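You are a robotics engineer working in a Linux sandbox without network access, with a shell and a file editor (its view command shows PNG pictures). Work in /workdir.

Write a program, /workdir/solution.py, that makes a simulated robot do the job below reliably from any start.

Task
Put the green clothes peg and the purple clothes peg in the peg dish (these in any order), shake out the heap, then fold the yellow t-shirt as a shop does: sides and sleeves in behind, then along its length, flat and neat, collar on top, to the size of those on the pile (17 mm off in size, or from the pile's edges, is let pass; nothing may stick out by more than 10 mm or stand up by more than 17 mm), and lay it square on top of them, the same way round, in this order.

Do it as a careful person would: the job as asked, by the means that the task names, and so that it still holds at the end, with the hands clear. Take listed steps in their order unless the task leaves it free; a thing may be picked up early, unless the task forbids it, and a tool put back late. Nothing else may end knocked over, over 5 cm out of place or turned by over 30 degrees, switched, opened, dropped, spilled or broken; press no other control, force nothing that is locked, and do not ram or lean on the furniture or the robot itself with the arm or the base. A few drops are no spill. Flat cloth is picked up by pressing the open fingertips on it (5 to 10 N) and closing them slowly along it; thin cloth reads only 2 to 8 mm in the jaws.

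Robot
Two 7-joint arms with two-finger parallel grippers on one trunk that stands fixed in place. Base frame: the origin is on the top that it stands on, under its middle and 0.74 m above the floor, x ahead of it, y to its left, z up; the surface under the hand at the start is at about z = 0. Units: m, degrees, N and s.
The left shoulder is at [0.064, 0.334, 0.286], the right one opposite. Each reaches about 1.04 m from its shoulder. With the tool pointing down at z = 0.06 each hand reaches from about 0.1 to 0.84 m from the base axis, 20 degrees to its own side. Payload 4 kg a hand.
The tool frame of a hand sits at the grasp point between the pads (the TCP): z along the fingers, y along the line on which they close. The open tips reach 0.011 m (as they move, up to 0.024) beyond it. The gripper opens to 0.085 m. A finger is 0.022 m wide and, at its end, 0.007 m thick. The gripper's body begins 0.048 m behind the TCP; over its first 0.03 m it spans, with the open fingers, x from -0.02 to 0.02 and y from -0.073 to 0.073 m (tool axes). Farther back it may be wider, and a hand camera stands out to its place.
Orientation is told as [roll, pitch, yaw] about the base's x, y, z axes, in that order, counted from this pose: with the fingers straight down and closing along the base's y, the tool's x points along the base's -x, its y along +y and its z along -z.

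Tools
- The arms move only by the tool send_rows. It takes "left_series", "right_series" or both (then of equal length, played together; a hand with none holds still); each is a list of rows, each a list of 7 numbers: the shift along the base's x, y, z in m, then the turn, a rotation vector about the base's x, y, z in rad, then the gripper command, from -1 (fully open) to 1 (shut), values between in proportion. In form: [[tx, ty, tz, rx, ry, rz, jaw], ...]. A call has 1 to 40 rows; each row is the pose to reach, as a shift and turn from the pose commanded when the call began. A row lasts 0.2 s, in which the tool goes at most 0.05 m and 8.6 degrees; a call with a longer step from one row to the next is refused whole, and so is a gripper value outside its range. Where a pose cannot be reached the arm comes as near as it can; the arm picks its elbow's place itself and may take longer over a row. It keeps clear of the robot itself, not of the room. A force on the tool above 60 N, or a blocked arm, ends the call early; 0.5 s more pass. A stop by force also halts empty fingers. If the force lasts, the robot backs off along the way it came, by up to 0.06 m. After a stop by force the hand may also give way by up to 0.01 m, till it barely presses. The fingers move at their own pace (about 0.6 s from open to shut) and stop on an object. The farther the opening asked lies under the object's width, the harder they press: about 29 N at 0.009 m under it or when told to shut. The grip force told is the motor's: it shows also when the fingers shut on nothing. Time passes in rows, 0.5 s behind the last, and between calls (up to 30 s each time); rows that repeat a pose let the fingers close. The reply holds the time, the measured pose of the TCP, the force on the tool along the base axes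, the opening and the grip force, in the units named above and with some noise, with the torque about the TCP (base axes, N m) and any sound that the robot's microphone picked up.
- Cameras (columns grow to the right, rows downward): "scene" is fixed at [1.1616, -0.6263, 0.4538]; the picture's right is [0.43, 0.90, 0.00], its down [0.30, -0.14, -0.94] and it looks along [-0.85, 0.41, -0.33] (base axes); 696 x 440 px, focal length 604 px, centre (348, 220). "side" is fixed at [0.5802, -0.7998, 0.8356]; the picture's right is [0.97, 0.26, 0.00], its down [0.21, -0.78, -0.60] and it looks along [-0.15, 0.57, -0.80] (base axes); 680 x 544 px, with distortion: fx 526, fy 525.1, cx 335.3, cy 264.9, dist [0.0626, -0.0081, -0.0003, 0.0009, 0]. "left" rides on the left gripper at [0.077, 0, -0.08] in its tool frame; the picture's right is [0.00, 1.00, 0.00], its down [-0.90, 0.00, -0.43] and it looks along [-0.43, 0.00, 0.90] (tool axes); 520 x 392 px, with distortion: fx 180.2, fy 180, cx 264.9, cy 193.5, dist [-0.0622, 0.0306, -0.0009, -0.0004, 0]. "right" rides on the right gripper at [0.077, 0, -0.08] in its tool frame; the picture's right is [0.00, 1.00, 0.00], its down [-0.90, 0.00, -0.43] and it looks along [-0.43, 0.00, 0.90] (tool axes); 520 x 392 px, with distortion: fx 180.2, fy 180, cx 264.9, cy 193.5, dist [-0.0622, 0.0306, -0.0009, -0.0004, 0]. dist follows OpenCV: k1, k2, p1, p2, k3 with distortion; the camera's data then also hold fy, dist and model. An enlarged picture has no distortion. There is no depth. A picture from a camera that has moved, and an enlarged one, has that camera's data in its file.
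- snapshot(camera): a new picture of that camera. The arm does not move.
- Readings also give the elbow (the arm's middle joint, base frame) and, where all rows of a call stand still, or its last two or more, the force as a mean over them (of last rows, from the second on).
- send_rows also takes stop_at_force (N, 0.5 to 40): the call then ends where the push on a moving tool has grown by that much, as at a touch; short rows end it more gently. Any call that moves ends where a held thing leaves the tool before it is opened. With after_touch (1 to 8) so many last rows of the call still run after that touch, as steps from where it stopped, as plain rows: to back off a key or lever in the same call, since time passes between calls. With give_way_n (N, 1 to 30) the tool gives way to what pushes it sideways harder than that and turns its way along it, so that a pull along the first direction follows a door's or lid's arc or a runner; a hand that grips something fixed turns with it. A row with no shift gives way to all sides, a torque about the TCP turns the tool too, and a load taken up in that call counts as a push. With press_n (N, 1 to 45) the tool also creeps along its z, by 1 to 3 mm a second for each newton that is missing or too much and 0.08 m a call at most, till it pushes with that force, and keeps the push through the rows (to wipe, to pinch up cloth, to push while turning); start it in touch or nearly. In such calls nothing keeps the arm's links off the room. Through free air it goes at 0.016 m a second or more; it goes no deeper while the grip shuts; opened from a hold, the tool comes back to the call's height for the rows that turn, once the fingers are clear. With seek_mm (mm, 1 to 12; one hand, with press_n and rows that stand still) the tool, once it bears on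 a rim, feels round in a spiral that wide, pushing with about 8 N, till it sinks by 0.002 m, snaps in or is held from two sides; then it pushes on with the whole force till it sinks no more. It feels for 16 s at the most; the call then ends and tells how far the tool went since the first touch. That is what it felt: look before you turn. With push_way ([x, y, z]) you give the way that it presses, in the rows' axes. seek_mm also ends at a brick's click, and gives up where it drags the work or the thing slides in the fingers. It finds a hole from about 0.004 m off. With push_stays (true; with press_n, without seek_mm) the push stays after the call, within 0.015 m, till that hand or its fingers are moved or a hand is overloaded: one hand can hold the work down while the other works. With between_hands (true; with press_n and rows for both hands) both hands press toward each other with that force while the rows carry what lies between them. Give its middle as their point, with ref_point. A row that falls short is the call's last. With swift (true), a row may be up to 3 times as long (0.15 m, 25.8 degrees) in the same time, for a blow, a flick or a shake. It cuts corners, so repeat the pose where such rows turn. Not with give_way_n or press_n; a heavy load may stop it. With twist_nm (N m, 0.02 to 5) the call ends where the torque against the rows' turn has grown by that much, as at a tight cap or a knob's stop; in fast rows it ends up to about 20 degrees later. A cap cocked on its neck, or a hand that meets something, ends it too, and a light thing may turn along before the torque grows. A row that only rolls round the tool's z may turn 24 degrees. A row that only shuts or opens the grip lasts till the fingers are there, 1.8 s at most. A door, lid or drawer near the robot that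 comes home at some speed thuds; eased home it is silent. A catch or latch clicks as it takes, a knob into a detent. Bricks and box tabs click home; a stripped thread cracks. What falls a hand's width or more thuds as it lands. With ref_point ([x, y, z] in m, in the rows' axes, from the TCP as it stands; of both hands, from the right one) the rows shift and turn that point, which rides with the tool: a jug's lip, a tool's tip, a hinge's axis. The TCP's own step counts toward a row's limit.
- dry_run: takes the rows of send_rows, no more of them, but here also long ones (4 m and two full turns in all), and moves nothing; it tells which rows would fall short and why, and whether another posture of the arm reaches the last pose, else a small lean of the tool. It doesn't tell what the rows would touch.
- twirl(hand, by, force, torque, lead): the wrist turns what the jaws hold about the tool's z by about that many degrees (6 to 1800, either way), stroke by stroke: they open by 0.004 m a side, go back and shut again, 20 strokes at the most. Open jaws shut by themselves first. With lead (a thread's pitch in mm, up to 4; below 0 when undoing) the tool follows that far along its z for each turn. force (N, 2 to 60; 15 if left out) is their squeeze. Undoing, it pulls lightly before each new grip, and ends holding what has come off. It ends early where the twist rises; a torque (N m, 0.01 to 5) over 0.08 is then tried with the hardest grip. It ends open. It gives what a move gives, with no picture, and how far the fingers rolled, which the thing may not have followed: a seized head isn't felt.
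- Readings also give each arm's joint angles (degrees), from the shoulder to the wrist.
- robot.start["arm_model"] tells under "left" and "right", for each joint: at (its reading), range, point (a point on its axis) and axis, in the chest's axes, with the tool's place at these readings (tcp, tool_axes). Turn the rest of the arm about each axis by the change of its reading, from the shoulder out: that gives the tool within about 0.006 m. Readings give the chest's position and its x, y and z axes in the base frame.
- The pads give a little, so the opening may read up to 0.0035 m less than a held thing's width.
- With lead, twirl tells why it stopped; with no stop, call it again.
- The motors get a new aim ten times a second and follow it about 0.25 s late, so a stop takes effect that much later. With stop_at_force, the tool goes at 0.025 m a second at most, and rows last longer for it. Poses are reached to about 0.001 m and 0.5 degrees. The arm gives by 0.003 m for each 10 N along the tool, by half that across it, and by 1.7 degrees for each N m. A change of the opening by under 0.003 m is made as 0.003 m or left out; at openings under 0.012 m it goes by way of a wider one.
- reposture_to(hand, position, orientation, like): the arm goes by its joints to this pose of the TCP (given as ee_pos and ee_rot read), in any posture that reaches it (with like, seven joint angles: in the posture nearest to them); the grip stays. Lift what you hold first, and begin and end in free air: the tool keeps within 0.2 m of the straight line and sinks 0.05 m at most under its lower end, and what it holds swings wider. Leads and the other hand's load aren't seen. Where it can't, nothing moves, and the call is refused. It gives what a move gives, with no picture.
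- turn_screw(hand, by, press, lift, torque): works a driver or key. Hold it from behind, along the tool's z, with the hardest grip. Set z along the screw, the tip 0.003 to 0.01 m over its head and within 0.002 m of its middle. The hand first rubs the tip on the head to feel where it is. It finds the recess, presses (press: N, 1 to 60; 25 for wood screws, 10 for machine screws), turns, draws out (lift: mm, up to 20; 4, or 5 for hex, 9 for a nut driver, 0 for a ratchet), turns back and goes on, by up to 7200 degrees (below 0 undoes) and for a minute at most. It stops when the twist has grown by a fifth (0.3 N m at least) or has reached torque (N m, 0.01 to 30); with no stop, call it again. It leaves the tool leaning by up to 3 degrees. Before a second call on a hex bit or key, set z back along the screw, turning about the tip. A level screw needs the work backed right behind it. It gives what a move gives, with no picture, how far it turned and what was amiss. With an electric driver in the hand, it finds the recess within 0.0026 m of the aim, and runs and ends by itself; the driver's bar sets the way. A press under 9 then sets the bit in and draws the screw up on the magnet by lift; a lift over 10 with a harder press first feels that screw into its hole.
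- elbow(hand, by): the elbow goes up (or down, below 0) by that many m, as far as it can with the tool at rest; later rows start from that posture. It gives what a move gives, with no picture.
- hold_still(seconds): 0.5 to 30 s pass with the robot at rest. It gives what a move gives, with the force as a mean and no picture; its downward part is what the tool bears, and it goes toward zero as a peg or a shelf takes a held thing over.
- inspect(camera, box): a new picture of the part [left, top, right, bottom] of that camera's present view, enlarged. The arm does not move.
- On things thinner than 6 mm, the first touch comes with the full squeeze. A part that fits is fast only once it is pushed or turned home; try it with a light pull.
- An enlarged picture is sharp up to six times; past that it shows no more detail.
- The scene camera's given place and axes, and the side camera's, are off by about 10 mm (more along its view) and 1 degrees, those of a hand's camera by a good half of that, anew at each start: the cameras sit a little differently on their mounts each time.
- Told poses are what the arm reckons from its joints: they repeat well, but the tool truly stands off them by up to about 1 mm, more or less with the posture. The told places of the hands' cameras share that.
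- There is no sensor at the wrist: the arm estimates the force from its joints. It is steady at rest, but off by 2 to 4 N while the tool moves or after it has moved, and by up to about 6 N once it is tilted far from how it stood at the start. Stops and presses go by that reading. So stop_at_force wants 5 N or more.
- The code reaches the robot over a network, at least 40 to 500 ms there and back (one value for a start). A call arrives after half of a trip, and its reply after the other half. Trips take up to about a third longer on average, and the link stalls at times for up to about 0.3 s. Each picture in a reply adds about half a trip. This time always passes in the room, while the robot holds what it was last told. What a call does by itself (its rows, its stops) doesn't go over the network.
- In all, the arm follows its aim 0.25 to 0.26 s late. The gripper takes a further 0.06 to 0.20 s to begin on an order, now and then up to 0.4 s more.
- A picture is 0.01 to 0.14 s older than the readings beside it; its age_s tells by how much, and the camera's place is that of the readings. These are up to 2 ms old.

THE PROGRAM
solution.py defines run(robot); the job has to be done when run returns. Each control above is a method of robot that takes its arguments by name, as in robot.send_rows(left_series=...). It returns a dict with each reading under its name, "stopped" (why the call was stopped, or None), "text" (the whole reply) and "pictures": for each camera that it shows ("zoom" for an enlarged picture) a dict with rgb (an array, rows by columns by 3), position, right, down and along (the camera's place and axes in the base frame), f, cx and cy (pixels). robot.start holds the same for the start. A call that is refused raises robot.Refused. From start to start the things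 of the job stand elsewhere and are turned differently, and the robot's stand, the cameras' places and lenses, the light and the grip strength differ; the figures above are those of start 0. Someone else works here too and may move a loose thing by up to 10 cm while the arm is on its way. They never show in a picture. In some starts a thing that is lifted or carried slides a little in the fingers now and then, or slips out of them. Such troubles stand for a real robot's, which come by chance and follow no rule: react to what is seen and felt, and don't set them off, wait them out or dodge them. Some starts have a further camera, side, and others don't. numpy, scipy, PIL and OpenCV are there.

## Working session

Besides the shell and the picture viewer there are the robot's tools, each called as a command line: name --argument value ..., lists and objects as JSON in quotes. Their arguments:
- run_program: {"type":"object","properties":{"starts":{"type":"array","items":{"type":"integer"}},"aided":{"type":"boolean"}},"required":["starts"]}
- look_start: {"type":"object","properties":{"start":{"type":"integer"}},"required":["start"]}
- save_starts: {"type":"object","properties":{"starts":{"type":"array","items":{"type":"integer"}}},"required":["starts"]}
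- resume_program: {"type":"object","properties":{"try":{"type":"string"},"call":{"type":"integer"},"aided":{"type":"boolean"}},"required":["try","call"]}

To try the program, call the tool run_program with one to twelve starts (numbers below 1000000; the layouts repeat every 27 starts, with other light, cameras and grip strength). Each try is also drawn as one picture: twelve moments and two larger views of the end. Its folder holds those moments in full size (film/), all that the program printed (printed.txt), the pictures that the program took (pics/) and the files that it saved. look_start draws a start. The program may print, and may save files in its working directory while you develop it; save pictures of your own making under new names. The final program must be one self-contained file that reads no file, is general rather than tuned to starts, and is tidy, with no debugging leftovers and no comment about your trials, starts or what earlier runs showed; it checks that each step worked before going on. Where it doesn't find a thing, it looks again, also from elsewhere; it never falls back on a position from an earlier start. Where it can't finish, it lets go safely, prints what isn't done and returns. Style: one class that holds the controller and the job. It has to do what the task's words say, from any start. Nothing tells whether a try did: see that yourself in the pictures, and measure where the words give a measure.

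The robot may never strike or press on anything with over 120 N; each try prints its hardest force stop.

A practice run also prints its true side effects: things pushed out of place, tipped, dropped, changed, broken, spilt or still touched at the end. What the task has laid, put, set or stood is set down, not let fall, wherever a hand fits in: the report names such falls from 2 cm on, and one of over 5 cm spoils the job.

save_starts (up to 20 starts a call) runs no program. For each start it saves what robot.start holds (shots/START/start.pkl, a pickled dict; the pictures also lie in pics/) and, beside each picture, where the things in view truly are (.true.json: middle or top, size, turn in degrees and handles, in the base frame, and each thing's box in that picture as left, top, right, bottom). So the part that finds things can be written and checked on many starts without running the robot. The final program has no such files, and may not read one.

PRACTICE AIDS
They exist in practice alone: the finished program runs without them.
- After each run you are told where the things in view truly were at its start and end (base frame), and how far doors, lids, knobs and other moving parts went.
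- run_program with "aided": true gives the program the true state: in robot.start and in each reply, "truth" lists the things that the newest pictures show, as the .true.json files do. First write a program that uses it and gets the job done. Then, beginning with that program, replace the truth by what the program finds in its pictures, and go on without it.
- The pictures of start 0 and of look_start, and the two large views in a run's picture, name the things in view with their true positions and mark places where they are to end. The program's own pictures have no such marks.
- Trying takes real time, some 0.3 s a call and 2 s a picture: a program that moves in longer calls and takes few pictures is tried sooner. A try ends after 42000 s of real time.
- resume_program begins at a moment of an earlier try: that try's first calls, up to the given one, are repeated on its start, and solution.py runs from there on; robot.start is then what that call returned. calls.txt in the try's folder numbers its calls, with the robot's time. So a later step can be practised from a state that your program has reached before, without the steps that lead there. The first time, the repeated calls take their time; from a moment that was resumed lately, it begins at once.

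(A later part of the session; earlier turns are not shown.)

```bash
cd /workdir; cat src/z_run.py; cat src/y_dev.py; cat src/e_job.py
```

```text
    # ------------------------------------------------------------ the job

    def run(self):
        try:
            self.home()
            self.survey()
            self.find('blue', 0.24, PILE_TOP, self.measure_pile)
            self.keep()  # DEV
            try: self.tidy_pegs()  # DEV
            except RuntimeError as e: print('PEGS', e)  # DEV
            self.keep()  # DEV
            self.fold_shirt()
            self.go(REST)
        except RuntimeError as trouble:
            print('Not done:', trouble)
        print(f'took {self.clock() - self.t0:.0f} s', '.' * 1300)  # DEV


KNOBS = dict()  # DEV


def run(robot):
    ShirtFolder(robot).run()

    def dev_start(self):  # DEV
        import time, os  # DEV
        self.t0, self.log, self.clock = time.time(), open('log.txt', 'w'), time.time  # DEV
        np.set_printoptions(suppress=True, precision=4, linewidth=250, legacy='1.25')  # DEV
        try: self.number = int(os.getcwd().split('start')[-1])  # DEV
        except ValueError: self.number = 0  # DEV
        self.variant = self.number // 27 % 6  # DEV
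        self.has_side = 'side' in self.robot.start['pictures']  # DEV
        self.cams = {k: {a: b for a, b in v.items() if a != 'rgb'} for k, v in self.robot.start['pictures'].items() if k in ('side', 'scene')}  # DEV
    def knob(self, name, default):  # DEV
        return KNOBS[name][self.variant] if name in KNOBS else default  # DEV
    def say(self, *words):  # DEV
        print(f"[{self.clock() - self.t0:.0f}s t={self.reading['time']}]", *words, file=self.log, flush=True)  # DEV
    def say_move(self, hands, short, n):  # DEV
        r = self.reading; import inspect  # DEV
        self.say('  ', inspect.stack()[2].function, n, *[f"{h[0]} {np.round(self.at[h], 3).tolist()} F{r[h + '_wrist_force']} g{r[h + '_finger_gap']} J{np.int32(r[h + '_joint angles']).tolist()}" for h in hands], *([ 'SHORT', (r['stopped'] or '')[:160], [r[h + '_ee_pos'] for h in hands], [l[:250] for l in r['text'].split('\n') if 'reach' in l or 'angles' in l]] if short else []))  # DEV
    def keep(self):  # DEV
        import pickle  # DEV
        pickle.dump({k: v for k, v in vars(self).items() if k not in ('robot', 'reading', 'log', 'clock', 't0', 'drawn', 'last')}, open(f"state_{self.reading['time']:.0f}.pkl", 'wb'))  # DEV
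    def dev_shot(self, point, size, names=('side', 'scene')):  # DEV
        for name, c in self.cams.items():  # DEV
            if name not in names: continue  # DEV
            ray = (np.array(point) - c['position']) @ np.array([c['right'], c['down'], c['along']]).T  # DEV
            u, v, h = c['cx'] + c['f'] * ray[0] / ray[2], c['cy'] + c['f'] * ray[1] / ray[2], c['f'] * size / 2 / ray[2]  # DEV
            box = np.clip([u - h, v - 0.8 * h, u + h, v + 0.8 * h], 0, [2 * c['cx'] - 25, 2 * c['cy'] - 25] * 2)  # DEV
            try: r = self.robot.inspect(camera=name, box=[int(k) for k in box])  # DEV
            except self.robot.Refused as e: self.say('no shot', e); continue  # DEV
            cv2.imwrite(f"v_{self.reading['time']:06.1f}_{name}.jpg", r['pictures']['zoom']['rgb'][..., ::-1])  # DEV
            truth = [t for t in r.get('truth') or [] if 'yellow' in str(t.get('name'))]  # DEV
            if truth and name == 'scene': self.say('TRUTH', {k: v for k, v in truth[0].items() if k not in ('name', 'box', 'boxes')})  # DEV
    def dev_view(self, colour, cells, outline):  # DEV
        self.drawn = np.ascontiguousarray(np.uint8(np.clip(colour * 110, 0, 255))[..., ::-1]), cells[0, 0], f"v_{self.reading['time']:06.1f}_a.jpg"; self.outline = outline  # DEV
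        cv2.polylines(self.drawn[0], [np.int32((outline - cells[0, 0]) * 1000)], True, (0, 0, 255), 1); cv2.imwrite(self.drawn[2], self.drawn[0][::-1])  # DEV
        self.dev_shot([*self.places['yellow'], 0.03], 0.1 + np.ptp(outline, axis=0).max())  # DEV
    def dev_frame(self, frame, edge):  # DEV
        cv2.polylines(self.drawn[0], [np.int32((outer(frame, edge) - self.drawn[1]) * 1000)], True, (255, 255, 0), 1); cv2.imwrite(self.drawn[2], self.drawn[0][::-1])  # DEV
    def dev_stereo(self, z):  # DEV
        import pickle  # DEV
        hand = self.last['hand']; cells = raster(self.places['yellow'], 0.2 if z > 0.015 else 0.28, 0.002); p = self.at[hand]  # DEV
        way = min((-1, 1), key=lambda k: arm_model(hand, changed(p, k * 0.07 * tool_axes(p)[:, 1])[None])[0][0])  # DEV
        self.move([{hand: changed(p, way * 0.07 * tool_axes(p)[:, 1])}])  # DEV
        pickle.dump(([self.last, self.picture(hand, cells, z)], self.fix[hand], self.outline, self.pile, z), open(f"stereo_{self.reading['time']:06.1f}.pkl", 'wb'))  # DEV

# ---------------------------------------------------------------- the controller and the job

TRANSIT = 0.14      # fingertip height at which a hand passes over everything
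SLIDE = 1.2         # the effort from which the shirt is rather slid to a better place


class ShirtFolder:
    """Drives the two arms and does the job."""

    def __init__(self, robot):
        self.robot, self.reading, self.still = robot, robot.start, False
        self.at = {}                                # the pose last commanded, by hand
        self.fix, self.grey = {}, {}                # by hand: its camera's correction and the counter's colour in it
        self.counter = self.counter_size = self.board = self.pile = self.pile_size = self.dish = None
        self.places = {}                            # where the shirt, the pile and the pegs were last seen
        self.sites = []                             # frames in which the shirt could be folded, with their costs
        self.dev_start()  # DEV

    # ------------------------------------------------------------ moving

    def sync(self, hand, gap):
        """Takes the measured pose for the commanded one."""
        turn = Rotation.from_euler('xyz', self.reading[hand + '_ee_rot'], degrees=True)
        fingers = turn.apply([0, 0, -1])
        lean = unit(fingers[:2]) * np.degrees(np.arccos(min(-fingers[2], 1)))
        p = np.array([*(self.reading[hand + '_ee_pos'] + fingers * tip_reach(gap)), *lean, 0, gap])
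        p[5] = (turn_of(p).inv() * turn).as_rotvec(degrees=True)[2]
        p[5] += wrap(roll_of(hand, p)) - roll_of(hand, p)
        self.at[hand] = p

    def home(self):
        """Brings each arm to rest with its elbow up and its wrist untwisted."""
        todo = list(HANDS)
        for hand in HANDS * 2:
            if hand in todo:
                p, side = REST[hand], 1 if hand == 'left' else -1
                joints = [-side * heading(p[:2] - SHOULDER[hand][:2]), 15, 0, 90, 0, 75, -side * roll_of(hand, p)]
                try:
                    self.reading = self.robot.reposture_to(hand=hand, position=tcp_of(p).tolist(), like=np.array(joints).tolist(),
                                                           orientation=[0, 0, float(wrap(p[5]))])
                except self.robot.Refused:
                    continue
                self.sync(hand, self.reading[hand + '_finger_gap'])
                todo.remove(hand)
        if todo:
            raise RuntimeError('an arm cannot be brought to rest')

    def rows(self, poses):
        return {hand + '_series': [[*(tcp_of(p[hand]) - tcp_of(self.at[hand])).tolist(),
                                    *(turn_of(p[hand]) * turn_of(self.at[hand]).inv()).as_rotvec().tolist(),
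                                    float(np.clip(1 - 2 * p[hand][6] / OPEN, -1, 1))] for p in poses] for hand in poses[0]}

    def move(self, path, step=0.044, rows=16, persist=0, **how):
        """Follows a path, at most `step` a row and `rows` a call. False if it was cut short.

        With `persist` it takes the path up again so many times, unless the hands have met something.
        """
        hands = [hand for hand in HANDS if any(hand in poses for poses in path)]
        full = [{hand: self.at[hand] for hand in hands}]
        for poses in path:
            full.append({**full[-1], **poses})
        pace, self.still = 3 if how.get('swift') else 1, False
        dense = between(full, step * pace, 8 * pace)[1:]
        for part in np.array_split(np.arange(len(dense)), -(-len(dense) // rows)):
            try:
                self.reading = self.robot.send_rows(**self.rows([dense[k] for k in part]), **how)
                short = bool(self.reading['stopped']) or 'out of reach' in self.reading['text']
            except self.robot.Refused as refusal:
                self.say('REFUSED', refusal)  # DEV
                self.reading, short = self.robot.hold_still(seconds=0.5), True
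            self.at.update({hand: dense[part[-1]][hand].copy() for hand in hands})
            short |= any(np.linalg.norm(tcp_of(self.at[hand]) - self.reading[hand + '_ee_pos']) > 0.015 for hand in hands)
            self.say_move(hands, short, len(part))  # DEV
            if short:
                for hand in hands:
                    self.sync(hand, self.at[hand][6])
                reached = min(part, key=lambda k: sum(np.linalg.norm(dense[k][hand][:3] - self.at[hand][:3]) for hand in hands))
                if persist and reached + 1 < len(dense) and not re.search('force|block', self.reading['stopped'] or ''):
                    self.move(dense[reached + 1:], step, rows, persist - 1, **how)
                return False
        return True

    def shifted(self, hands, shift=(0, 0, 0), **new):
        return {hand: changed(self.at[hand], shift, **new) for hand in hands}

    def parked(self, path):
        """A pose for the hand that has no part in a path, well clear of it."""
        busy, = path[0]
        idle, dense = HANDS[busy == 'left'], between([{busy: self.at[busy]}] + path, 0.08, 30)
        spots = np.array([changed(self.at[idle], z=max(self.at[idle][2], 0.25)), REST[idle], ASIDE[idle]])
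        swept = arm_model(busy, np.array([poses[busy] for poses in dense]))[1].reshape(-1, 4) + [0, 0, 0, 0.06]
        lack, balls = arm_model(idle, spots)
        return {idle: spots[(lack + overlap(balls, swept) + [0, 0.001, 0.002]).argmin()]}

    def go(self, goal):
        """Takes both hands through free air to their goals."""
        for _ in range(2):
            now, end = (ease({h: changed(p, z=max(p[2], TRANSIT)) for h, p in poses.items()})[1] for poses in (self.at, goal))
            clear = {hand: changed(p, xy=ASIDE[hand][:2], z=0.25, lean=(0, 0)) for hand, p in now.items()}
            ways = [[], [REST], [clear], [clear, REST]]
            for hand in HANDS:
                ways += [[{**now, hand: end[hand]}], [{**now, hand: clear[hand]}, {**end, hand: ASIDE[hand]}]]
            way = min(ways, key=lambda via: strain([now, *via, end]) + 0.002 * len(via))
            if self.move([now, *way, end, goal], rows=40):
                return True
            self.move([{hand: changed(p, z=max(p[2], TRANSIT)) for hand, p in self.at.items()}])
            self.home()
        return False

    def approach(self, path, above, gap):
        """Brings the hands over the start of a path."""
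        goal = ease({hand: changed(p, -above * tool_axes(p)[:, 2], gap=gap) for hand, p in path[0].items()})[1]
        return self.go(goal if len(goal) > 1 else {**goal, **self.parked(path)})

    # ------------------------------------------------------------ looking

    def picture(self, hand, cells=None, z=0.0):
        """A picture from a hand at rest; with the cells of a map, enlarged on what it can see of them."""
        if not self.still:
            self.reading, self.still = self.robot.hold_still(seconds=0.5), True
        picture = self.robot.snapshot(camera=hand)['pictures'][hand]
        if cells is not None:
            place, axes = camera_of(picture, self.fix[hand])
            spots = cells[::20, ::20].reshape(-1, 2)
            rays = (np.c_[spots, np.full(len(spots), z)] - place) @ axes.T
            pixels = picture['f'] * rays[:, :2] / np.maximum(rays[:, 2:], 0.02) + [picture['cx'], picture['cy']]
            low, high = (np.clip(edge, [70, 0], [450, 256]) for edge in (pixels.min(0), pixels.max(0)))
            if (high - low).min() > 20:
                picture = self.robot.inspect(camera=hand, box=[int(v) for v in (*low, *high)])['pictures']['zoom']
        return {**picture, 'hand': hand, 'gap': self.reading[hand + '_finger_gap']}

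    def view(self, picture, cells, z):
        colour, seen = top_view(picture, self.fix[picture['hand']], cells, z)
        return colour / self.grey[picture['hand']], seen

    def look(self, centre, half, z=0.0):
        """A picture from above of everything within `half` of a place."""
        point, found = np.array([*centre[:2], z]), []
        for hand in HANDS:
            poses, cost, balls = viewpoints(hand, point, np.clip(half / 0.56, 0.24, 0.56))
            cost += np.abs(poses[:, 5] - self.at[hand][5]) / 3000 + np.linalg.norm(poses[:, :2] - self.at[hand][:2], axis=1) / 20
            found.append((cost.min(), {hand: poses[cost.argmin()]}))
        goal = min(found, key=lambda option: option[0])[1]
        (hand, p), = goal.items()
        self.go({**goal, **self.parked([goal, {hand: changed(p, z=p[2] / 2)}])})
        return self.picture(hand, raster(centre, half, 0.002), z)

    def on_counter(self, points, margin=0.0):
        return box_distance(self.counter, self.counter_size, points) < -margin

    def survey(self):
        """Looks over the whole counter: calibrates the cameras and notes roughly where the things are."""
        self.say('survey')  # DEV
        shots, cells = [], raster((0.35, 0), 0.85, 0.002)
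        stops = [((0.36, 0.28), 0.40, 180, (0, 12)), ((0.42, 0.24), 0.44, 270, (0, 0)), ((0.54, 0.24), 0.44, 270, (26, 0)),
                 ((0.38, 0.20), 0.40, 360, (0, 0)), ((0.34, 0.22), 0.22, 230, (0, 0)), ((0.42, 0.32), 0.42, 300, (10, 16))]
        for count, (xy, z, closing, lean) in enumerate(stops * 2, 1):
            flip = np.array([1, -1])
            self.go(ease({'left': pose(xy, z, closing, OPEN, lean),
                          'right': pose(xy * flip, z, 540 - closing, OPEN, lean * flip)})[1])
            shots = shots[-10:] + [(hand, self.picture(hand)) for hand in HANDS]
            if count % len(stops) == 0:
                self.fix, matches, error = calibrate(shots)
                self.say('calibrated', matches, error, self.fix)  # DEV
                if matches > 150 and error < 0.001:
                    break
        else:
            raise RuntimeError('the cameras cannot be calibrated')
        views = [top_view(picture, self.fix[hand], cells, 0) for hand, picture in shots]
        self.counter, self.counter_size, bare = find_counter(views, cells)
        for hand in HANDS:
            self.grey[hand] = np.median(np.vstack([colour[seen & bare] for (colour, seen), shot in zip(views, shots)
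                                                   if shot[0] == hand]), 0)
        self.places = {}
        for name, z in ('yellow', 0.02), ('blue', PILE_TOP), ('green', 0.025), ('purple', 0.025):
            votes = sum(blur(tinted(self.view(picture, cells, z)[0], name), 2) for _, picture in shots)
            votes *= self.on_counter(cells, -0.02)
            if votes.max() > 0.8:
                self.places[name] = cells[largest(votes > 0.45 * votes.max())].mean(0)
        if 'yellow' in self.places:     # the counter goes on behind the shirt
            for half in 0.2, 0.3:
                picture = self.look(self.places['yellow'], half)
                views.append(top_view(picture, self.fix[picture['hand']], cells, 0))
            self.counter, self.counter_size, _ = find_counter(views, cells)
        self.say('counter', self.counter, self.counter_size, self.places, self.grey)  # DEV

    def find(self, name, half, z, measure):
        """Looks at the thing of this colour until `measure` makes something of the picture, surveying anew if need be."""
        for attempt in range(4):
            if attempt == 2 or name not in self.places:
                self.survey()
            if name in self.places:
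                found = measure(self.look(self.places[name], half + 0.1 * (attempt % 2), z))
                if found is not None:
                    return found
        raise RuntimeError(f'the {name} thing is not to be found')

    def measure_pile(self, picture):
        """Notes the frames of the pile and of its board."""
        cells = raster(self.places['blue'], 0.36, 0.001)
        colour, seen = self.view(picture, cells, PILE_TOP - 0.012)
        blue = largest(opened(tinted(colour, 'blue') & self.on_counter(cells, -0.03), 2))
        if blue.sum() < 5000:
            return None
        self.places['blue'] = cells[blue].mean(0)
        if blue.sum() < 30000 or (ndimage.binary_dilation(blue, iterations=3) & ~seen).any():
            return None
        self.pile, self.pile_size = find_pile(cells[blue])
        colour = self.view(picture, cells, BOARD_TOP)[0]
        board = (tinted(colour, 'brown') | tinted(colour, 'red') | tinted(colour, 'blue')) & self.on_counter(cells, -0.01)
        board = cells[largest(opened(board & ~ndimage.binary_dilation(tinted(colour, 'yellow'), iterations=6), 3))]
        frame = tight_box(board)[0]
        frame[2] += 90 * np.round((self.pile[2] - frame[2]) / 90)
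        self.board = moved(frame, 0, inner(frame, board)[:, 1].max() - BOARD[1] / 2)
        self.say('pile', self.pile, self.pile_size, 'board', self.board)  # DEV
        return self.pile

    # ------------------------------------------------------------ the pegs

    def floor_at(self, point):
        return BOARD_TOP if box_distance(self.board, BOARD, point[:2]) < 0.012 else 0.0

    def dish_in(self, picture, near, half, guess=None):
        cells = raster(near, half, 0.001)
        colour, seen = self.view(picture, cells, BOARD_TOP + DISH_RIM)
        seen &= self.on_counter(cells, -0.03)
        frame, score = find_dish(colour, seen, cells, guess) if seen.any() else (None, 0)
        self.say('dish', frame, score)  # DEV
        return frame if score > (0.98 if guess is None else 0.66) else None

    def peg_in(self, picture, name):
        cells = raster(self.places[name], 0.25, 0.001)
        peg = find_peg(self.view(picture, cells, 0.025)[0], cells, name, self.on_counter(cells, -0.02))
        if peg:
            self.places[name] = peg[0][:2]
        return peg

    def find_the_dish(self):
        """Looks for the dish where it was, or else on the board's free end, then from straight above it."""
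        half = 0.2 if self.dish is None else 0.14
        for _ in range(6):
            near = self.board[:2] * 2 - self.pile[:2] if self.dish is None else self.dish[:2]
            picture = self.look(near, half, BOARD_TOP + DISH_RIM)
            frame = self.dish_in(picture, near, half)
            if frame is None:
                half = min(half + 0.08, 0.34)
            else:
                self.dish = frame
                if np.linalg.norm(frame[:2] - near) < 0.02 and half < 0.15:
                    return picture
                half = 0.14
        raise RuntimeError('the peg dish is not to be found')

    def peg_grip(self, frame, points, others):
        """Where on a peg, and how wide open, the fingers pass best between it and its neighbours."""
        best = -np.inf, None
        for lengthwise, across, gap in itertools.product((0, -0.007, 0.007, -0.014, 0.014), np.arange(-4, 5, 2) / 1000, (0.024, 0.03, 0.036)):
            grip = moved(frame, across, lengthwise)
            room = []
            for side in -1, 1:
                finger = moved(grip, side * (gap / 2 + 0.004))
                room += [box_distance(finger, (0.008, 0.022), np.vstack([points, *others])).min(),
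                         box_distance(self.dish, DISH, outer(finger, CORNERS * (0.008, 0.022))).min()]
            score = min(*room, 0.008) - 0.1 * abs(lengthwise) - 0.2 * abs(across)
            if score > best[0]:
                best = score, (grip, gap)
        return best[1]

    def dish_slot(self, name, pegs):
        """The frame in the dish in which a peg is to lie: along it, on the side that the other peg leaves free."""
        inside = [inner(self.dish, pegs[other][0][:2]) for other in pegs if other != name]
        taken = [x for x, y in inside if abs(x) < DISH[0] / 2 and abs(y) < DISH[1] / 2]
        return moved(self.dish, -0.015 * np.copysign(1, taken[0]) if taken else 0.013)

    def put_peg(self, name, pegs):
        """One try at carrying a peg into the dish."""
        self.say('put', name)  # DEV
        frame, points = pegs[name]
        others = [pegs[other][1] for other in pegs if other != name]
        low, high = self.floor_at(frame) + 0.003, BOARD_TOP + DISH_RIM + 0.012
        slot, options = self.dish_slot(name, pegs), []
        for turn in wrap(2 * (slot[2] - frame[2])) / 2 + np.array([0, -180, 180]):
            cost, path = carry([pose(frame, low, frame[2] + 90), pose(slot, high, frame[2] + 90 + turn)])
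            options.append((cost + abs(turn) / 1500, path))
        path = min(options, key=lambda option: option[0])[1]
        (hand, first), = path[0].items()
        last = path[1][hand]
        self.approach([{hand: changed(first, -0.03 * tool_axes(first)[:, 0])}] + path, 0.075, 0.04)
        peg = self.peg_in(self.picture(hand), name)
        if not peg or np.linalg.norm(peg[0][:2] - frame[:2]) > 0.012 or abs(wrap(2 * (peg[0][2] - frame[2]))) > 30:
            return
        grip, gap = self.peg_grip(*peg, others)
        first = changed(first, xy=grip[:2], yaw=first[5] + wrap(2 * (grip[2] - first[5])) / 2, gap=gap)
        first[2] += np.abs(tool_axes(first)[2, :2]) @ [0.011, 0.012]
        back = -tool_axes(first)[:, 2]
        if (self.move([{hand: changed(first, back * 0.05)}]) and self.move([{hand: first}], stop_at_force=10)
                and self.move([{hand: changed(first, gap=0)}] * 3) and self.holds_peg(hand)):
            self.move([{hand: changed(first, z=high, gap=0)}], 0.02)
            if not self.lower_peg(hand, last, (grip - peg[0])[:2] @ toward(first[5]), first[2] - self.floor_at(frame)):
                self.move([self.shifted([hand], z=high), {hand: changed(first, z=high, gap=0)}], 0.03)
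                self.move([{hand: changed(first, gap=0)}], stop_at_force=8)
        self.move([self.shifted([hand], gap=min(self.reading[hand + '_finger_gap'] + 0.008, gap))] * 3)
        self.move([self.shifted([hand], -0.06 * tool_axes(self.at[hand])[:, 2])], 0.03)

    def holds_peg(self, hand):
        return 0.006 < self.reading[hand + '_finger_gap'] < 0.024

    def lower_peg(self, hand, over, off_centre, height):
        """Looks at the dish once more and sets the held peg down in it. False if the peg is still held above it."""
        self.move([{hand: changed(over, -0.04 * tool_axes(over)[:, 0] * [1, 1, 0] + [0, 0, 0.008])}], 0.03)
        if not self.holds_peg(hand):
            return True
        if self.dish_in(self.picture(hand), self.dish[:2], 0.1, self.dish) is None:
            return False
        over = changed(over, xy=over[:2] + off_centre * toward(over[5]))
        floor = self.floor_at(self.dish) + DISH_FLOOR + height
        self.move([{hand: over}], 0.03)
        self.move([{hand: changed(over, z=floor + 0.0005)}], stop_at_force=8)
        return self.at[hand][2] < floor + 0.012

    def tidy_pegs(self):
        for _ in range(10):
            picture = self.find_the_dish()
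            pegs = {name: self.peg_in(picture, name) if name in self.places else None for name in PEGS}
            for name in PEGS:
                pegs[name] = pegs[name] or self.find(name, 0.14, 0.025, lambda shot: self.peg_in(shot, name))
            loose = [name for name in PEGS if np.percentile(box_distance(self.dish, DISH, pegs[name][1]), 98) > -0.002]
            self.say('pegs', {n: p[0] for n, p in pegs.items()}, loose)  # DEV
            if not loose:
                return
            self.put_peg(max(loose, key=lambda name: np.linalg.norm(pegs[name][0][:2] - self.dish[:2])), pegs)
        raise RuntimeError('the pegs are not both in the dish')
```

```bash
cd /workdir; cat src/a_head.py src/b_arms.py
```

```text
"""Puts two pegs in their dish, spreads a heaped t-shirt, folds it and lays it on the pile."""
import itertools
import re
from collections import namedtuple

import cv2
import numpy as np
from scipy import ndimage
from scipy.optimize import least_squares
from scipy.spatial.transform import Rotation
DEBUG = []  # DEV


# ---------------------------------------------------------------- plane geometry

CORNERS = np.array([[-1, -1], [1, -1], [1, 1], [-1, 1]]) / 2


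def unit(v):
    return np.asarray(v, float) / max(np.linalg.norm(v), 1e-9)


def heading(v):
    return np.degrees(np.arctan2(v[1], v[0]))


def toward(angle):
    return np.array([np.cos(np.radians(angle)), np.sin(np.radians(angle))])


def wrap(angle):
    return (angle + 180) % 360 - 180


def outer(frame, points):
    """From a frame (x, y, heading of its y axis) to the base."""
    return frame[:2] + np.asarray(points, float) @ [toward(frame[2] - 90), toward(frame[2])]


def inner(frame, points):
    """From the base to a frame."""
    return (np.asarray(points, float) - frame[:2]) @ np.transpose([toward(frame[2] - 90), toward(frame[2])])


def moved(frame, x=0.0, y=0.0, turn=0.0):
    return np.array([*outer(frame, (x, y)), frame[2] + turn])


def box_distance(frame, size, points):
    """How far points lie outside a rectangle round the frame's origin; below 0 inside."""
    over = np.abs(inner(frame, points)) - np.asarray(size) / 2
    return np.linalg.norm(np.maximum(over, 0), axis=-1) + np.minimum(over.max(-1), 0)


def tight_box(points):
    """Frame and size of the least rectangle round points, its y axis along the longer side."""
    centre, size, turn = cv2.minAreaRect(np.float32(points * 1000))
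    return np.array([*np.divide(centre, 1000), turn + 90 * (size[0] < size[1])]), np.sort(size) / 1000


# ---------------------------------------------------------------- the arms
# A pose is [fingertip x, y, z, lean toward x, lean toward y, yaw, opening], in m and degrees.

HANDS = ('left', 'right')
SHOULDER = {'left': np.array([0.06, 0.33, 0.286]), 'right': np.array([0.06, -0.33, 0.286])}
UPPER_ARM, FOREARM, HAND = 0.421, 0.314, 0.333
OPEN = 0.085
LENS = np.array([0.077, 0, -0.091])     # a hand's camera, in tool axes from the open fingertips
# Balls (x, y, z, radius) that enclose a hand, in tool axes from the fingertips, and the trunk.
HAND_BALLS = np.array([[0, 0, -0.035, 0.022], [0, 0.032, -0.08, 0.026], [0, -0.032, -0.08, 0.026],
                       [0, 0, -0.125, 0.042], [0, 0, -0.18, 0.045], [0, 0, -0.25, 0.047], [0, 0, -0.325, 0.058],
                       [0.08, 0, -0.108, 0.028], [-0.055, 0.025, -0.175, 0.024], [-0.055, -0.025, -0.175, 0.024]])
TRUNK_BALLS = np.array([[-0.1 * z, 0, z, 0.055 if z < 0.1 else 0.03] for z in np.arange(0.03, 0.9, 0.06)]
                       + [[0.06, y, z, 0.05 if z < 0.2 else 0.062]
                          for y in (-0.33, 0.33) for z in (0.04, 0.12, 0.2, 0.286)])
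LEANS = np.array([(x, y) for x in range(-48, 49, 6) for y in range(-48, 49, 6) if np.hypot(x, y) < 50], float)


def pose(xy, z, closing, gap=0.0, lean=(0, 0)):
    """A pose whose fingers close along the heading `closing`."""
    return np.array([xy[0], xy[1], z, lean[0], lean[1], closing - 90, gap], float)


def changed(p, shift=(0, 0, 0), **new):
    p = p.copy()
    p[:3] += shift
    for name, value in new.items():
        p[dict(xy=slice(0, 2), z=2, lean=slice(3, 5), yaw=5, gap=6)[name]] = value
    return p


REST = {'left': pose((0.40, 0.30), 0.34, 270, OPEN), 'right': pose((0.40, -0.30), 0.34, 270, OPEN)}
ASIDE = {'left': changed(REST['left'], xy=(0.30, 0.42)), 'right': changed(REST['right'], xy=(0.30, -0.42))}


def turn_of(p):
    zero = np.zeros(p.shape[:-1])
    return (Rotation.from_rotvec(np.stack([p[..., 4], -p[..., 3], zero], -1), degrees=True)
            * Rotation.from_rotvec(np.stack([zero, zero, p[..., 5]], -1), degrees=True))


def tool_axes(p):
    return turn_of(p).as_matrix() * [-1, 1, -1]


def tip_reach(gap):
    """How far the fingertips stand beyond the TCP at this opening."""
    return np.interp(gap, [0, 0.02, 0.04, 0.06, OPEN], [0.0243, 0.0236, 0.0215, 0.0179, 0.011])


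def tcp_of(p):
    return p[:3] - tool_axes(p)[:, 2] * tip_reach(p[6])


def resting(p, z):
    """The pose raised or lowered till the lowest corner of its fingertips is at height z."""
    return changed(p, z=z + np.abs(tool_axes(p)[2, :2]) @ [0.011, p[6] / 2 + 0.004])


def roll_of(hand, p):
    """The wrist's roll from the middle of its range."""
    return p[..., 5] - 180 - heading((p[..., :2] - SHOULDER[hand][:2]).T)


def shortfall(lack):
    """What is lacking, and a little for coming close to lacking something."""
    return np.maximum(lack, 0) + 0.06 * np.clip(lack + 0.02, 0, 0.02)


def overlap(a, b):
    """By how much two sets of balls lack their clearance."""
    apart = np.linalg.norm(a[..., :, None, :3] - b[..., None, :, :3], axis=-1) - a[..., :, None, 3] - b[..., None, :, 3]
    return shortfall(0.02 - apart.min((-1, -2)))


def arm_model(hand, poses):
    """How far each pose is from what the arm can do (m), and the balls that enclose the arm there."""
    axes, shoulder = tool_axes(poses), SHOULDER[hand]
    wrist = poses[:, :3] - HAND * axes[:, :, 2]
    out = wrist - shoulder
    far, level = np.linalg.norm(out, axis=1), np.hypot(out[:, 0], out[:, 1]) + 1e-9
    pitch = np.arctan2(out[:, 2], level) + np.arccos(
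        np.clip((far ** 2 + UPPER_ARM ** 2 - FOREARM ** 2) / (2 * far * UPPER_ARM), -1, 1))
    elbow = shoulder + UPPER_ARM * np.c_[out[:, :2] * (np.cos(pitch) / level)[:, None], np.sin(pitch)]
    forearm = (wrist - elbow) / np.linalg.norm(wrist - elbow, axis=1)[:, None]
    bend = np.degrees(np.arccos(np.clip((forearm * axes[:, :, 2]).sum(1), -1, 1)))
    hinge = np.cross(forearm, axes[:, :, 2])
    hinge *= (np.sign(hinge[:, 1] * out[:, 0] - hinge[:, 0] * out[:, 1]) / (np.linalg.norm(hinge, axis=1) + 1e-9))[:, None]
    roll = np.degrees(np.arccos(np.clip(-(hinge * axes[:, :, 1]).sum(1), -1, 1)))
    links = [wrist + (elbow - wrist) * k for k in (0.25, 0.5, 0.75, 1)] + [elbow + (shoulder - elbow) * k for k in (0.2, 0.4, 0.6)]
    centres = np.concatenate([poses[:, None, :3] + HAND_BALLS[:, :3] @ axes.transpose(0, 2, 1), np.stack(links, 1)], 1)
    radii = np.r_[HAND_BALLS[:, 3], 0.045, 0.045, 0.048, 0.06, 0.048, 0.048, 0.048]
    balls = np.concatenate([centres, np.broadcast_to(radii[:, None], centres.shape[:2] + (1,))], 2)
    lack = np.array([far - 0.714, 0.26 - far, 0.138 - level, 0.002 * (bend - 108), 0.002 * (12 - bend),
                     0.002 * (roll - 160), 0.012 - (centres[:, 1:, 2] - radii[1:]).min(1)])
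    return shortfall(lack).sum(0) + overlap(balls, TRUNK_BALLS), balls


def ease(poses, firm=False):
    """Cost and poses with the least leans that let the hands be there together. Firm: keep both fingertips level."""
    best = {}
    for hand, p in poses.items():
        tries = np.tile(p, (len(LEANS), 1))
        tries[:, 3:5] += LEANS @ [toward(p[5] + 90), toward(p[5])]
        lack, balls = arm_model(hand, tries)
        cost = 40 * lack + (1 + firm) * (np.hypot(*LEANS.T) / 400 + (LEANS ** 2).sum(1) / 20000) + firm * np.abs(LEANS[:, 0]) / 15
        keep = np.argsort(cost)[:40]
        best[hand] = tries[keep], cost[keep], balls[keep]
    if len(best) == 1:
        return best[hand][1][0], {hand: best[hand][0][0]}
    (left, left_cost, left_balls), (right, right_cost, right_balls) = best['left'], best['right']
    cost = left_cost[:, None] + right_cost
    if overlap(left_balls[0], right_balls[0]):
        cost += 40 * overlap(left_balls[:, None], right_balls[None])
    i, j = np.unravel_index(cost.argmin(), cost.shape)
    return cost[i, j], {'left': left[i], 'right': right[j]}


def between(path, step=0.04, turn=10):
    """A path (a list of poses by hand) cut into steps."""
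    dense = [path[0]]
    for a, b in zip(path, path[1:]):
        count = 1 + int(max(max(np.linalg.norm(b[h][:3] - a[h][:3]) / step,
                                np.linalg.norm(b[h][3:6] - a[h][3:6]) / turn) for h in a))
        dense += [{h: a[h] + (b[h] - a[h]) * k / count for h in a} for k in range(1, count + 1)]
    return dense


def strain(path):
    """The most by which the arms fall short or come too near each other along a path."""
    dense = between(path)
    arms = [arm_model(hand, np.array([step[hand] for step in dense])) for hand in dense[0]]
    return (sum(arm[0] for arm in arms) + (overlap(arms[0][1], arms[1][1]) if len(arms) > 1 else 0)).max()


def share(tracks, hands=HANDS, firm=(0,), flips=(0, 180)):
    """Cost and path of the easiest way to give each track (a list of poses) to a hand."""
    best = np.inf, None
    for names in itertools.permutations(hands, len(tracks)):
        for turns in itertools.product(flips, repeat=len(tracks)):
            given = {hand: np.array(track) for hand, track in zip(names, tracks)}
            for (hand, track), turn in zip(given.items(), turns):
                roll = roll_of(hand, track[0])
                track[:, 5] += wrap(roll + turn) - roll
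            roll = [np.abs(roll_of(hand, track)).max() for hand, track in given.items()]
            far = sum(np.linalg.norm(track[0, :3] - SHOULDER[hand]) for hand, track in given.items())
            cost, path = sum(roll) / 5000 + (max(roll) > 175) * 100 + far / 5 * (len(tracks) == 1), []
            for k in range(len(tracks[0])):
                if cost >= best[0]:
                    break
                more, poses = ease({hand: track[k] for hand, track in given.items()}, k in firm)
                cost, path = cost + more, path + [poses]
            else:
                best = min(best, (cost + 40 * strain(path), path), key=lambda found: found[0])
    return best


def handiness(pairs):
    """Roughly how far the two arms are from being at each of many pairs of poses, the better way round (m)."""
    arms = {(hand, k, turn): arm_model(hand, pairs[:, k] + [0, 0, 0, 0, 0, turn, 0])
            for hand, k, turn in itertools.product(HANDS, (0, 1), (0, 180))}
    ways = [(arms['left', k, a], arms['right', 1 - k, b]) for k, a, b in itertools.product((0, 1), (0, 180), (0, 180))]
    return np.min([left[0] + right[0] + overlap(left[1], right[1]) for left, right in ways], 0)


def carry(track):
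    """Cost and path of the easiest way for one hand to follow a track while what it holds stays level."""
    best = np.inf, None
    for hand, turn in itertools.product(HANDS, (0, 180)):
        poses = np.array(track)
        poses[:, 5] += wrap(roll_of(hand, poses[0]) + turn) - roll_of(hand, poses[0])
        tries = np.repeat(poses[:, None], len(LEANS), 1)
        for p in tries:
            p[:, 3:5] = LEANS @ [toward(p[0, 5] + 90), toward(p[0, 5])] / 2
        roll = np.abs(roll_of(hand, poses)).max()
        cost = (sum(40 * arm_model(hand, p)[0] for p in tries) + np.hypot(*LEANS.T) / 400 + np.abs(LEANS[:, 0]) / 200
                + roll / 5000 + (roll > 165) * 100)
        best = min(best, (cost.min(), [{hand: p} for p in tries[:, cost.argmin()]]), key=lambda found: found[0])
    return best


def viewpoints(hand, point, distance):
    """Poses from which the clear part of the hand's picture is centred on a point, and how awkward each is."""
    out = heading(point[:2] - SHOULDER[hand][:2])
    poses = np.array([pose((0, 0), 0, out + yaw + 90, OPEN, toward(out) * tilt + toward(out + yaw + 180) * 8)
                      for yaw in range(30, 331, 15) for tilt in range(-24, 50, 4)])
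    axes = tool_axes(poses)
    sight = axes @ unit([-0.14, 0, 1])
    poses[:, :3] = point - distance * sight - axes @ LENS
    lack, balls = arm_model(hand, poses)
    return poses, 40 * lack + np.degrees(np.arccos(np.clip(-sight[:, 2], -1, 1))) / 100, balls
```

```bash
cd /workdir; cat src/d_things.py; cat dev/rev.py; cat dev/lg
```

```text
# ---------------------------------------------------------------- the things

BOARD_TOP, PILE_TOP, DISH_FLOOR, DISH_RIM = 0.012, 0.054, 0.004, 0.030
BOARD, PILE, DISH = (0.24, 0.36), (0.189, 0.229), (0.08, 0.11)
PEGS = ('green', 'purple')
FEET = np.array([[0, 0], [0.06, 0.33], [0.06, -0.33]])      # where the robot stands on the counter


def mirrored(half):
    return np.vstack([half, np.array(half)[::-1] * [-1, 1]])


def along(polygon, step):
    """Points about `step` apart along a line of points."""
    run = np.r_[0, np.cumsum(np.linalg.norm(np.diff(polygon, axis=0), axis=1))]
    return np.transpose([np.interp(np.arange(0, run[-1], step), run, values) for values in np.transpose(polygon)])


# The edge of the shirt lying flat, from the middle of its hem, and of the shirt drawn out by its cuffs.
SHIRT = along(mirrored([(0, 0), (0.155, 0), (0.16, 0.255), (0.20, 0.255), (0.245, 0.325), (0.135, 0.40), (0.05, 0.44), (0, 0.43)]), 0.01)
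DRAPED = along(mirrored([(0, -0.01), (0.23, -0.01), (0.23, 0.06), (0.17, 0.09), (0.17, 0.34), (0, 0.34)]), 0.01)
HEM, LENGTH = 0.31, 0.44
CREASE, WAIST = 0.088, 0.232    # the sides are folded in at x = -CREASE and CREASE, the hem is folded up at y = WAIST
PACKET = along(mirrored([(0, WAIST), (0.092, WAIST), (0.092, LENGTH), (0, LENGTH)]), 0.01)
INSET, DEEP = 0.024, 0.044      # how much a pinch gathers from an edge of the cloth, and from the fold of the packet


def folded_in(*sides):
    """The shirt's edge when these sides (-1 left, 1 right) are folded in."""
    return np.clip(SHIRT, (-CREASE if -1 in sides else -1, 0), (CREASE if 1 in sides else 1, 1))


# A step of the work, in the shirt's frame: the shirt's edge, the two grips (x, y, heading into the cloth),
# a point of the crease if it is a fold, and the planner's cost for it where it is easy.
Step = namedtuple('Step', 'edge grips crease usual')
DRAPE = Step(DRAPED, [(0.145, 0.296, 180), (-0.145, 0.296, 180)], None, 0)
LAY = Step(SHIRT * [1, 1.07], [(-0.141, INSET, 0), (0.141, INSET, 0)], None, 0.3)
DOUBLE = Step(folded_in(-1, 1), [(-0.073, 0.022, 0), (0.073, 0.022, 0)], (0, WAIST), 0.4)
STACK = Step(PACKET, [(-0.062, WAIST + DEEP, 0), (0.062, WAIST + DEEP, 0)], None, 1.5)


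def steps_from(first):
    """The steps from the flat shirt to the pile when this side is folded in first."""
    return [Step(edge, [(side * 0.135, 0.014, side * 90), (side * 0.213, 0.313, side * 90)], (side * CREASE, 0), 0.1)
            for side, edge in ((first, SHIRT), (-first, folded_in(first)))] + [DOUBLE, STACK]


# ---------------------------------------------------------------- the shirt's outline


def outline_of(mask, cells):
    """Points 2 mm apart round a patch, anticlockwise."""
    contour = max(cv2.findContours(np.uint8(mask), cv2.RETR_EXTERNAL, cv2.CHAIN_APPROX_NONE)[0], key=len)[:, 0]
    points = along(ndimage.gaussian_filter1d(cells[contour[:, 1], contour[:, 0]], 1.5, axis=0, mode='wrap'), 0.002)
    return points if cv2.contourArea(np.float32(points), True) > 0 else points[::-1]


def depth_in(polygon, points):
    """How far points lie inside a polygon; below 0 outside."""
    polygon = np.float32(polygon * 1000)
    return np.array([cv2.pointPolygonTest(polygon, (x * 1000, y * 1000), True) for x, y in points]) / 1000


def corners_of(outline, reach=16):
    """Indices of an outline's convex corners, and its inner angle everywhere."""
    angle = (heading((np.roll(outline, reach, 0) - outline).T) - heading((np.roll(outline, -reach, 0) - outline).T)) % 360
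    return np.flatnonzero((angle == ndimage.minimum_filter1d(angle, 2 * reach + 1, mode='wrap')) & (angle < 140)), angle


def seam_strength(edge, colour, cells):
    """How clearly a dark line of stitches runs a finger's width inside a stretch of outline."""
    inward = toward(heading((edge[10:] - edge[:-10]).T) + 90).T
    spots = edge[5:-5, None] + inward[:, None] * np.arange(0.003, 0.028, 0.001)[:, None]
    shade = cv2.remap(np.float32(np.log(colour[..., :2].mean(2) + 0.05)), np.float32((spots - cells[0, 0]) * 1000), None, cv2.INTER_LINEAR)
    shade = ndimage.uniform_filter1d(shade, 15, axis=0)
    return np.median((np.minimum(shade[:, :-8], shade[:, 8:]) - shade[:, 4:-4]).max(1))


def find_hem(outline, colour, cells):
    """The stretch of outline between two corners that is as long, straight and stitched as the hem, or None."""
    corners, angle = corners_of(outline)
    best = 1.1, None
    for i, j in itertools.permutations(corners, 2):
        edge = np.roll(outline, -i, 0)[:(j - i) % len(outline) + 1]
        length, span = 0.002 * len(edge), np.linalg.norm(edge[-1] - edge[0])
        if span > 0.18 and length < HEM + 0.07:
            cost = (abs(length - HEM) / 0.05 + (length - span) / 0.05 + (abs(angle[i] - 90) + abs(angle[j] - 90)) / 80
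                    + 2 - min(seam_strength(edge, colour, cells) / 0.03, 2))
            DEBUG.append((round(cost, 2), round(length, 3), round(span, 3), int(angle[i]), int(angle[j]), round(float(seam_strength(edge, colour, cells)), 3)))  # DEV
            best = min(best, (cost, edge), key=lambda found: found[0])
    return best[1] if cv2.contourArea(np.float32(outline)) > 0.085 else None


def fit_edges(outline, start, points):
    """The frame near `start` in which points lie best on an outline."""
    def placed(values):
        return moved(start, *(values - 1) * [0.1, 0.1, 30])
    return placed(least_squares(lambda values: depth_in(outline, outer(placed(values), points)), np.ones(3),
                                loss='cauchy', f_scale=0.004, diff_step=0.004).x)


def fit_shirt(outline):
    """The frame in which the flat shirt fits an outline best."""
    tries = [moved(np.array([*outline.mean(0), angle]), *-SHIRT.mean(0)) for angle in range(0, 360, 10)]
    return fit_edges(outline, min(tries, key=lambda frame: np.abs(depth_in(outline, outer(frame, SHIRT))).mean()), body_of(SHIRT))


def body_of(edge):
    return edge[np.abs(edge[:, 0]) < 0.165]


def sides_of(outline, frame, low, high):
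    """x of an outline's left and right side at levels from low to high."""
    x, y = inner(frame, outline).T
    return np.array([np.percentile(x[np.abs(y - level) < 0.006], (0, 100)) for level in np.linspace(low, high, 12)
                     if y.min() < level < y.max()])


def stretch_between(outline, a, b):
    """The outline from its corner nearest a to its corner nearest b."""
    corners = corners_of(outline)[0]
    i, j = (corners[np.linalg.norm(outline[corners] - point, axis=1).argmin()] for point in (a, b))
    return np.roll(outline, -i, 0)[:(j - i) % len(outline) + 1]


def edge_grip(outline, point, inward, inset=INSET):
    """The frame `inset` inside the outline's edge, on the line through a point; its y axis points into the cloth."""
    frame = np.array([*point[:2], inward])
    x, y = inner(frame, outline).T
    near = (np.abs(x) < 0.004) & (np.abs(y) < 0.05)
    return moved(frame, 0, (y[near].min() if near.any() else 0) + inset)


def hem_grips(outline, hem):
    """Grips on the hem's left and right corner, as seen looking into the cloth."""
    return [edge_grip(outline, hem[k], heading(b - a) + 90) for k, a, b in ((7, hem[4], hem[30]), (-8, hem[-31], hem[-5]))]


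def tip_grips(outline, rank):
    """Grips on two corners of the outline that lie far apart, the one farther from the robot first."""
    corners = outline[corners_of(outline, 8)[0]]
    pairs = sorted(itertools.combinations(corners if len(corners) > 1 else outline[::20], 2), key=lambda ab: -np.linalg.norm(ab[0] - ab[1]))
    a, b = sorted(pairs[rank % len(pairs)], key=lambda point: -np.linalg.norm(point))
    grips = []
    for tip, other in (a, b), (b, a):
        close = outline[np.linalg.norm(outline - tip, axis=1) < 0.03]
        grips.append(edge_grip(outline, close.mean(0), heading(other - tip), INSET + 0.004))
    return grips


# ---------------------------------------------------------------- ways of the fingertips with cloth


def pair_track(grips, middle, turn, span, z):
    """Poses for two hands that took these grips, with the line between them turned, moved and `span` long."""
    line = toward(heading(grips[1][:2] - grips[0][:2]) + turn)
    return [pose(middle + line * side * span / 2, z, grip[2] + turn) for side, grip in zip((-1, 1), grips)]


def lay_tracks(grips, site, span, drop, height):
    """Lifts cloth by two grips and draws it out down the y axis of a site, the first grip on the left."""
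    middle, gap = (grips[0][:2] + grips[1][:2]) / 2, np.linalg.norm(grips[1][:2] - grips[0][:2])
    turn = wrap(site[2] - 90 - heading(grips[1][:2] - grips[0][:2]))
    top = outer(site, (0, drop + 0.04))
    steps = [(middle + (top - middle) * k, turn * k, gap, z) for k, z in ((0, 0), (0.1, 0.5 * height), (0.5, height), (1, height))]
    steps += [(outer(site, (0, y)), turn, span, z)
              for y, z in ((drop + 0.04, height), (drop + 0.04, drop + 0.03), (0.6 * drop, 0.57 * drop), (0.04, 0.025), (0, 0.005), (-0.035, 0.005))]
    return list(zip(*[pair_track(grips, *step) for step in steps]))


def fold_tracks(grips, crease):
    """Carries each grip over in an arc to its mirror image in the crease through a point."""
    tracks = []
    for grip in grips:
        reach = 2 * inner(grip, crease)[1]
        z, rise = np.interp(reach, [0.15, 0.22], [0.009, 0.016]), np.interp(reach, [0.3, 0.4], [0.375, 0.31]) * reach
        tracks.append([pose(outer(grip, (0, reach * k)), z * max(k, 0) + rise * up, grip[2], 0, -toward(grip[2]) * lean)
                       for k, up, lean in ((-0.02 / reach, 0, 0), (0.17, 0.72, 0), (0.5, 1, 0), (0.85, 0.62, 10), (1, 0, 15))])
    return tracks


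def side_grips(outline, shirt, side):
    """Grips on the hem corner and on the cuff of one side (-1 left, 1 right) of a shirt that lies flat."""
    x, y = inner(shirt, outline).T
    corner, cuff = (side * x - y).argmax(), (side * x - np.maximum(0.24 - y, 0) + 0.1 * y).argmax()
    return [edge_grip(outline, outer(shirt, (x[k], y[k] + shift)), shirt[2] + side * 90, inset)
            for k, shift, inset in ((corner, 0.014, 0.02), (cuff, -0.012, INSET))]


def end_grips(outline, shirt, step, inset):
    """The grips of a step on the end away from the collar."""
    y = inner(shirt, outline)[:, 1].min()
    return [edge_grip(outline, outer(shirt, (grip[0], y)), shirt[2], inset) for grip in step.grips]


def hang_tracks(grips, goal, turn, flat):
    """Lifts the folded shirt by its fold till it hangs, turns it, and lays it down the other way up, collar first.

    The middle between the grips ends at `goal`.
    """
    start = np.mean(grips, 0)
    end = np.array([*goal, start[2] + turn])
    lifted, over = moved(start, 0, 0.13), moved(end, 0, -0.19)
    steps = [(moved(start, 0, -0.01), 0, 0), (moved(start, 0, 0.045), 0.1, 0), (lifted, 0.21, 0)]
    steps += [(lifted + (over - lifted) * k, 0.285, 0) for k in np.linspace(0.2, 1, 2 + int(abs(turn) / 25))]
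    steps += [(moved(end, 0, -y), PILE_TOP + z, lean * flat) for y, z, lean in
              ((0.17, 0.19, 0), (0.127, 0.166, 0.2), (0.07, 0.128, 0.5), (0.026, 0.071, 0.8), (0.005, 0.029, 1), (0, 0.008, 1))]
    return [[pose(outer(frame, inner(start, grip[:2])), z, frame[2], 0, -toward(frame[2]) * lean) for frame, z, lean in steps]
            for grip in grips]


def slide_frames(edge, frame, goal):
    """Frames through which the shirt passes when it is moved straight to a goal and turned about its middle."""
    middle = edge.mean(0)
    a, b = moved(frame, *middle), moved(goal, *middle)
    return [moved(a + (b - a) * k, *-middle) for k in np.linspace(0, 1, 3 + int(abs(b[2] - a[2]) / 20))]


def slide_tracks(edge, frames, floor=0.0):
    """Presses on the shirt and takes it through these frames: the packet under one open hand, else under two shut ones."""
    spots, z, gap = ([PACKET.mean(0)], 0.004, OPEN) if edge is PACKET else ([(0, 0.07), (0, 0.31)], 0.0005, 0)
    return [[pose(outer(frame, spot), floor + z, frame[2] + 90, gap) for frame in frames] for spot in spots]
"""rev.py run [kinds] [from] [to]: montage of the dev pictures of a try"""
import sys,glob,cv2,numpy as np
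sys.path.insert(0,'/workdir/dev')
from montage import mont
def cell(f,w=400,h=330):
    im=cv2.imread(f)
    if f.endswith('_a.jpg'):
        b,g,r=np.moveaxis(np.int32(im),2,0); red=cv2.erode(np.uint8((b<.55*g)&(g>.66*r)&(g>50)),np.ones((9,9)))>0; y,x=np.nonzero(red)
        if len(x): cx,cy=(x.min()+x.max())//2,(y.min()+y.max())//2; r=max(np.ptp(x),np.ptp(y))//2+40; im=cv2.getRectSubPix(im,(int(2*r*w/h),int(2*r)),(float(cx),float(cy)))
    k=min(w/im.shape[1],h/im.shape[0]); im=cv2.resize(im,None,fx=k,fy=k,interpolation=cv2.INTER_AREA); out=np.zeros((h,w,3),'u1'); out[:im.shape[0],:im.shape[1]]=im[:h,:w]
    cv2.putText(out,f.split('/')[-2].split('start')[1]+' '+f.split('/')[-1][2:-4],(3,14),0,.5,(255,255,255),1); return out
def files(run,kinds='a,side,scene',t0=0,t1=9999):
    return [f for f in sorted(glob.glob(f'/workdir/runs/{run}/v_*.jpg')) if f[:-4].split('_')[-1] in kinds.split(',') and float(t0)<=float(f.split('/')[-1].split('_')[1])<=float(t1)]
def out(fs,cols=4,w=400,h=330): cv2.imwrite('/workdir/view/cat.png',mont([cell(f,w,h) for f in fs],cols,1))
if __name__=='__main__':
    fs=[f for r in sys.argv[1].split(',') for f in files(r,*sys.argv[2:])]; print(len(fs)); out(fs,5 if len(fs)>16 else 4,*((360,300) if len(fs)>16 else (400,330)))
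#!/bin/bash
for r in "$@"; do echo "== $r"; grep -E -v '^\[[0-9]*s t=[0-9.]*\]    ' /workdir/runs/$r/log.txt | grep -E -v 'TRUTH|sites|calibr|survey|counter|\] (dish|pegs|put|pile)' | sed 's/array//g; s/  */ /g' | cut -c1-${W:-210}; grep SHORT /workdir/runs/$r/log.txt | sed 's/  */ /g' | cut -c1-420; done
```

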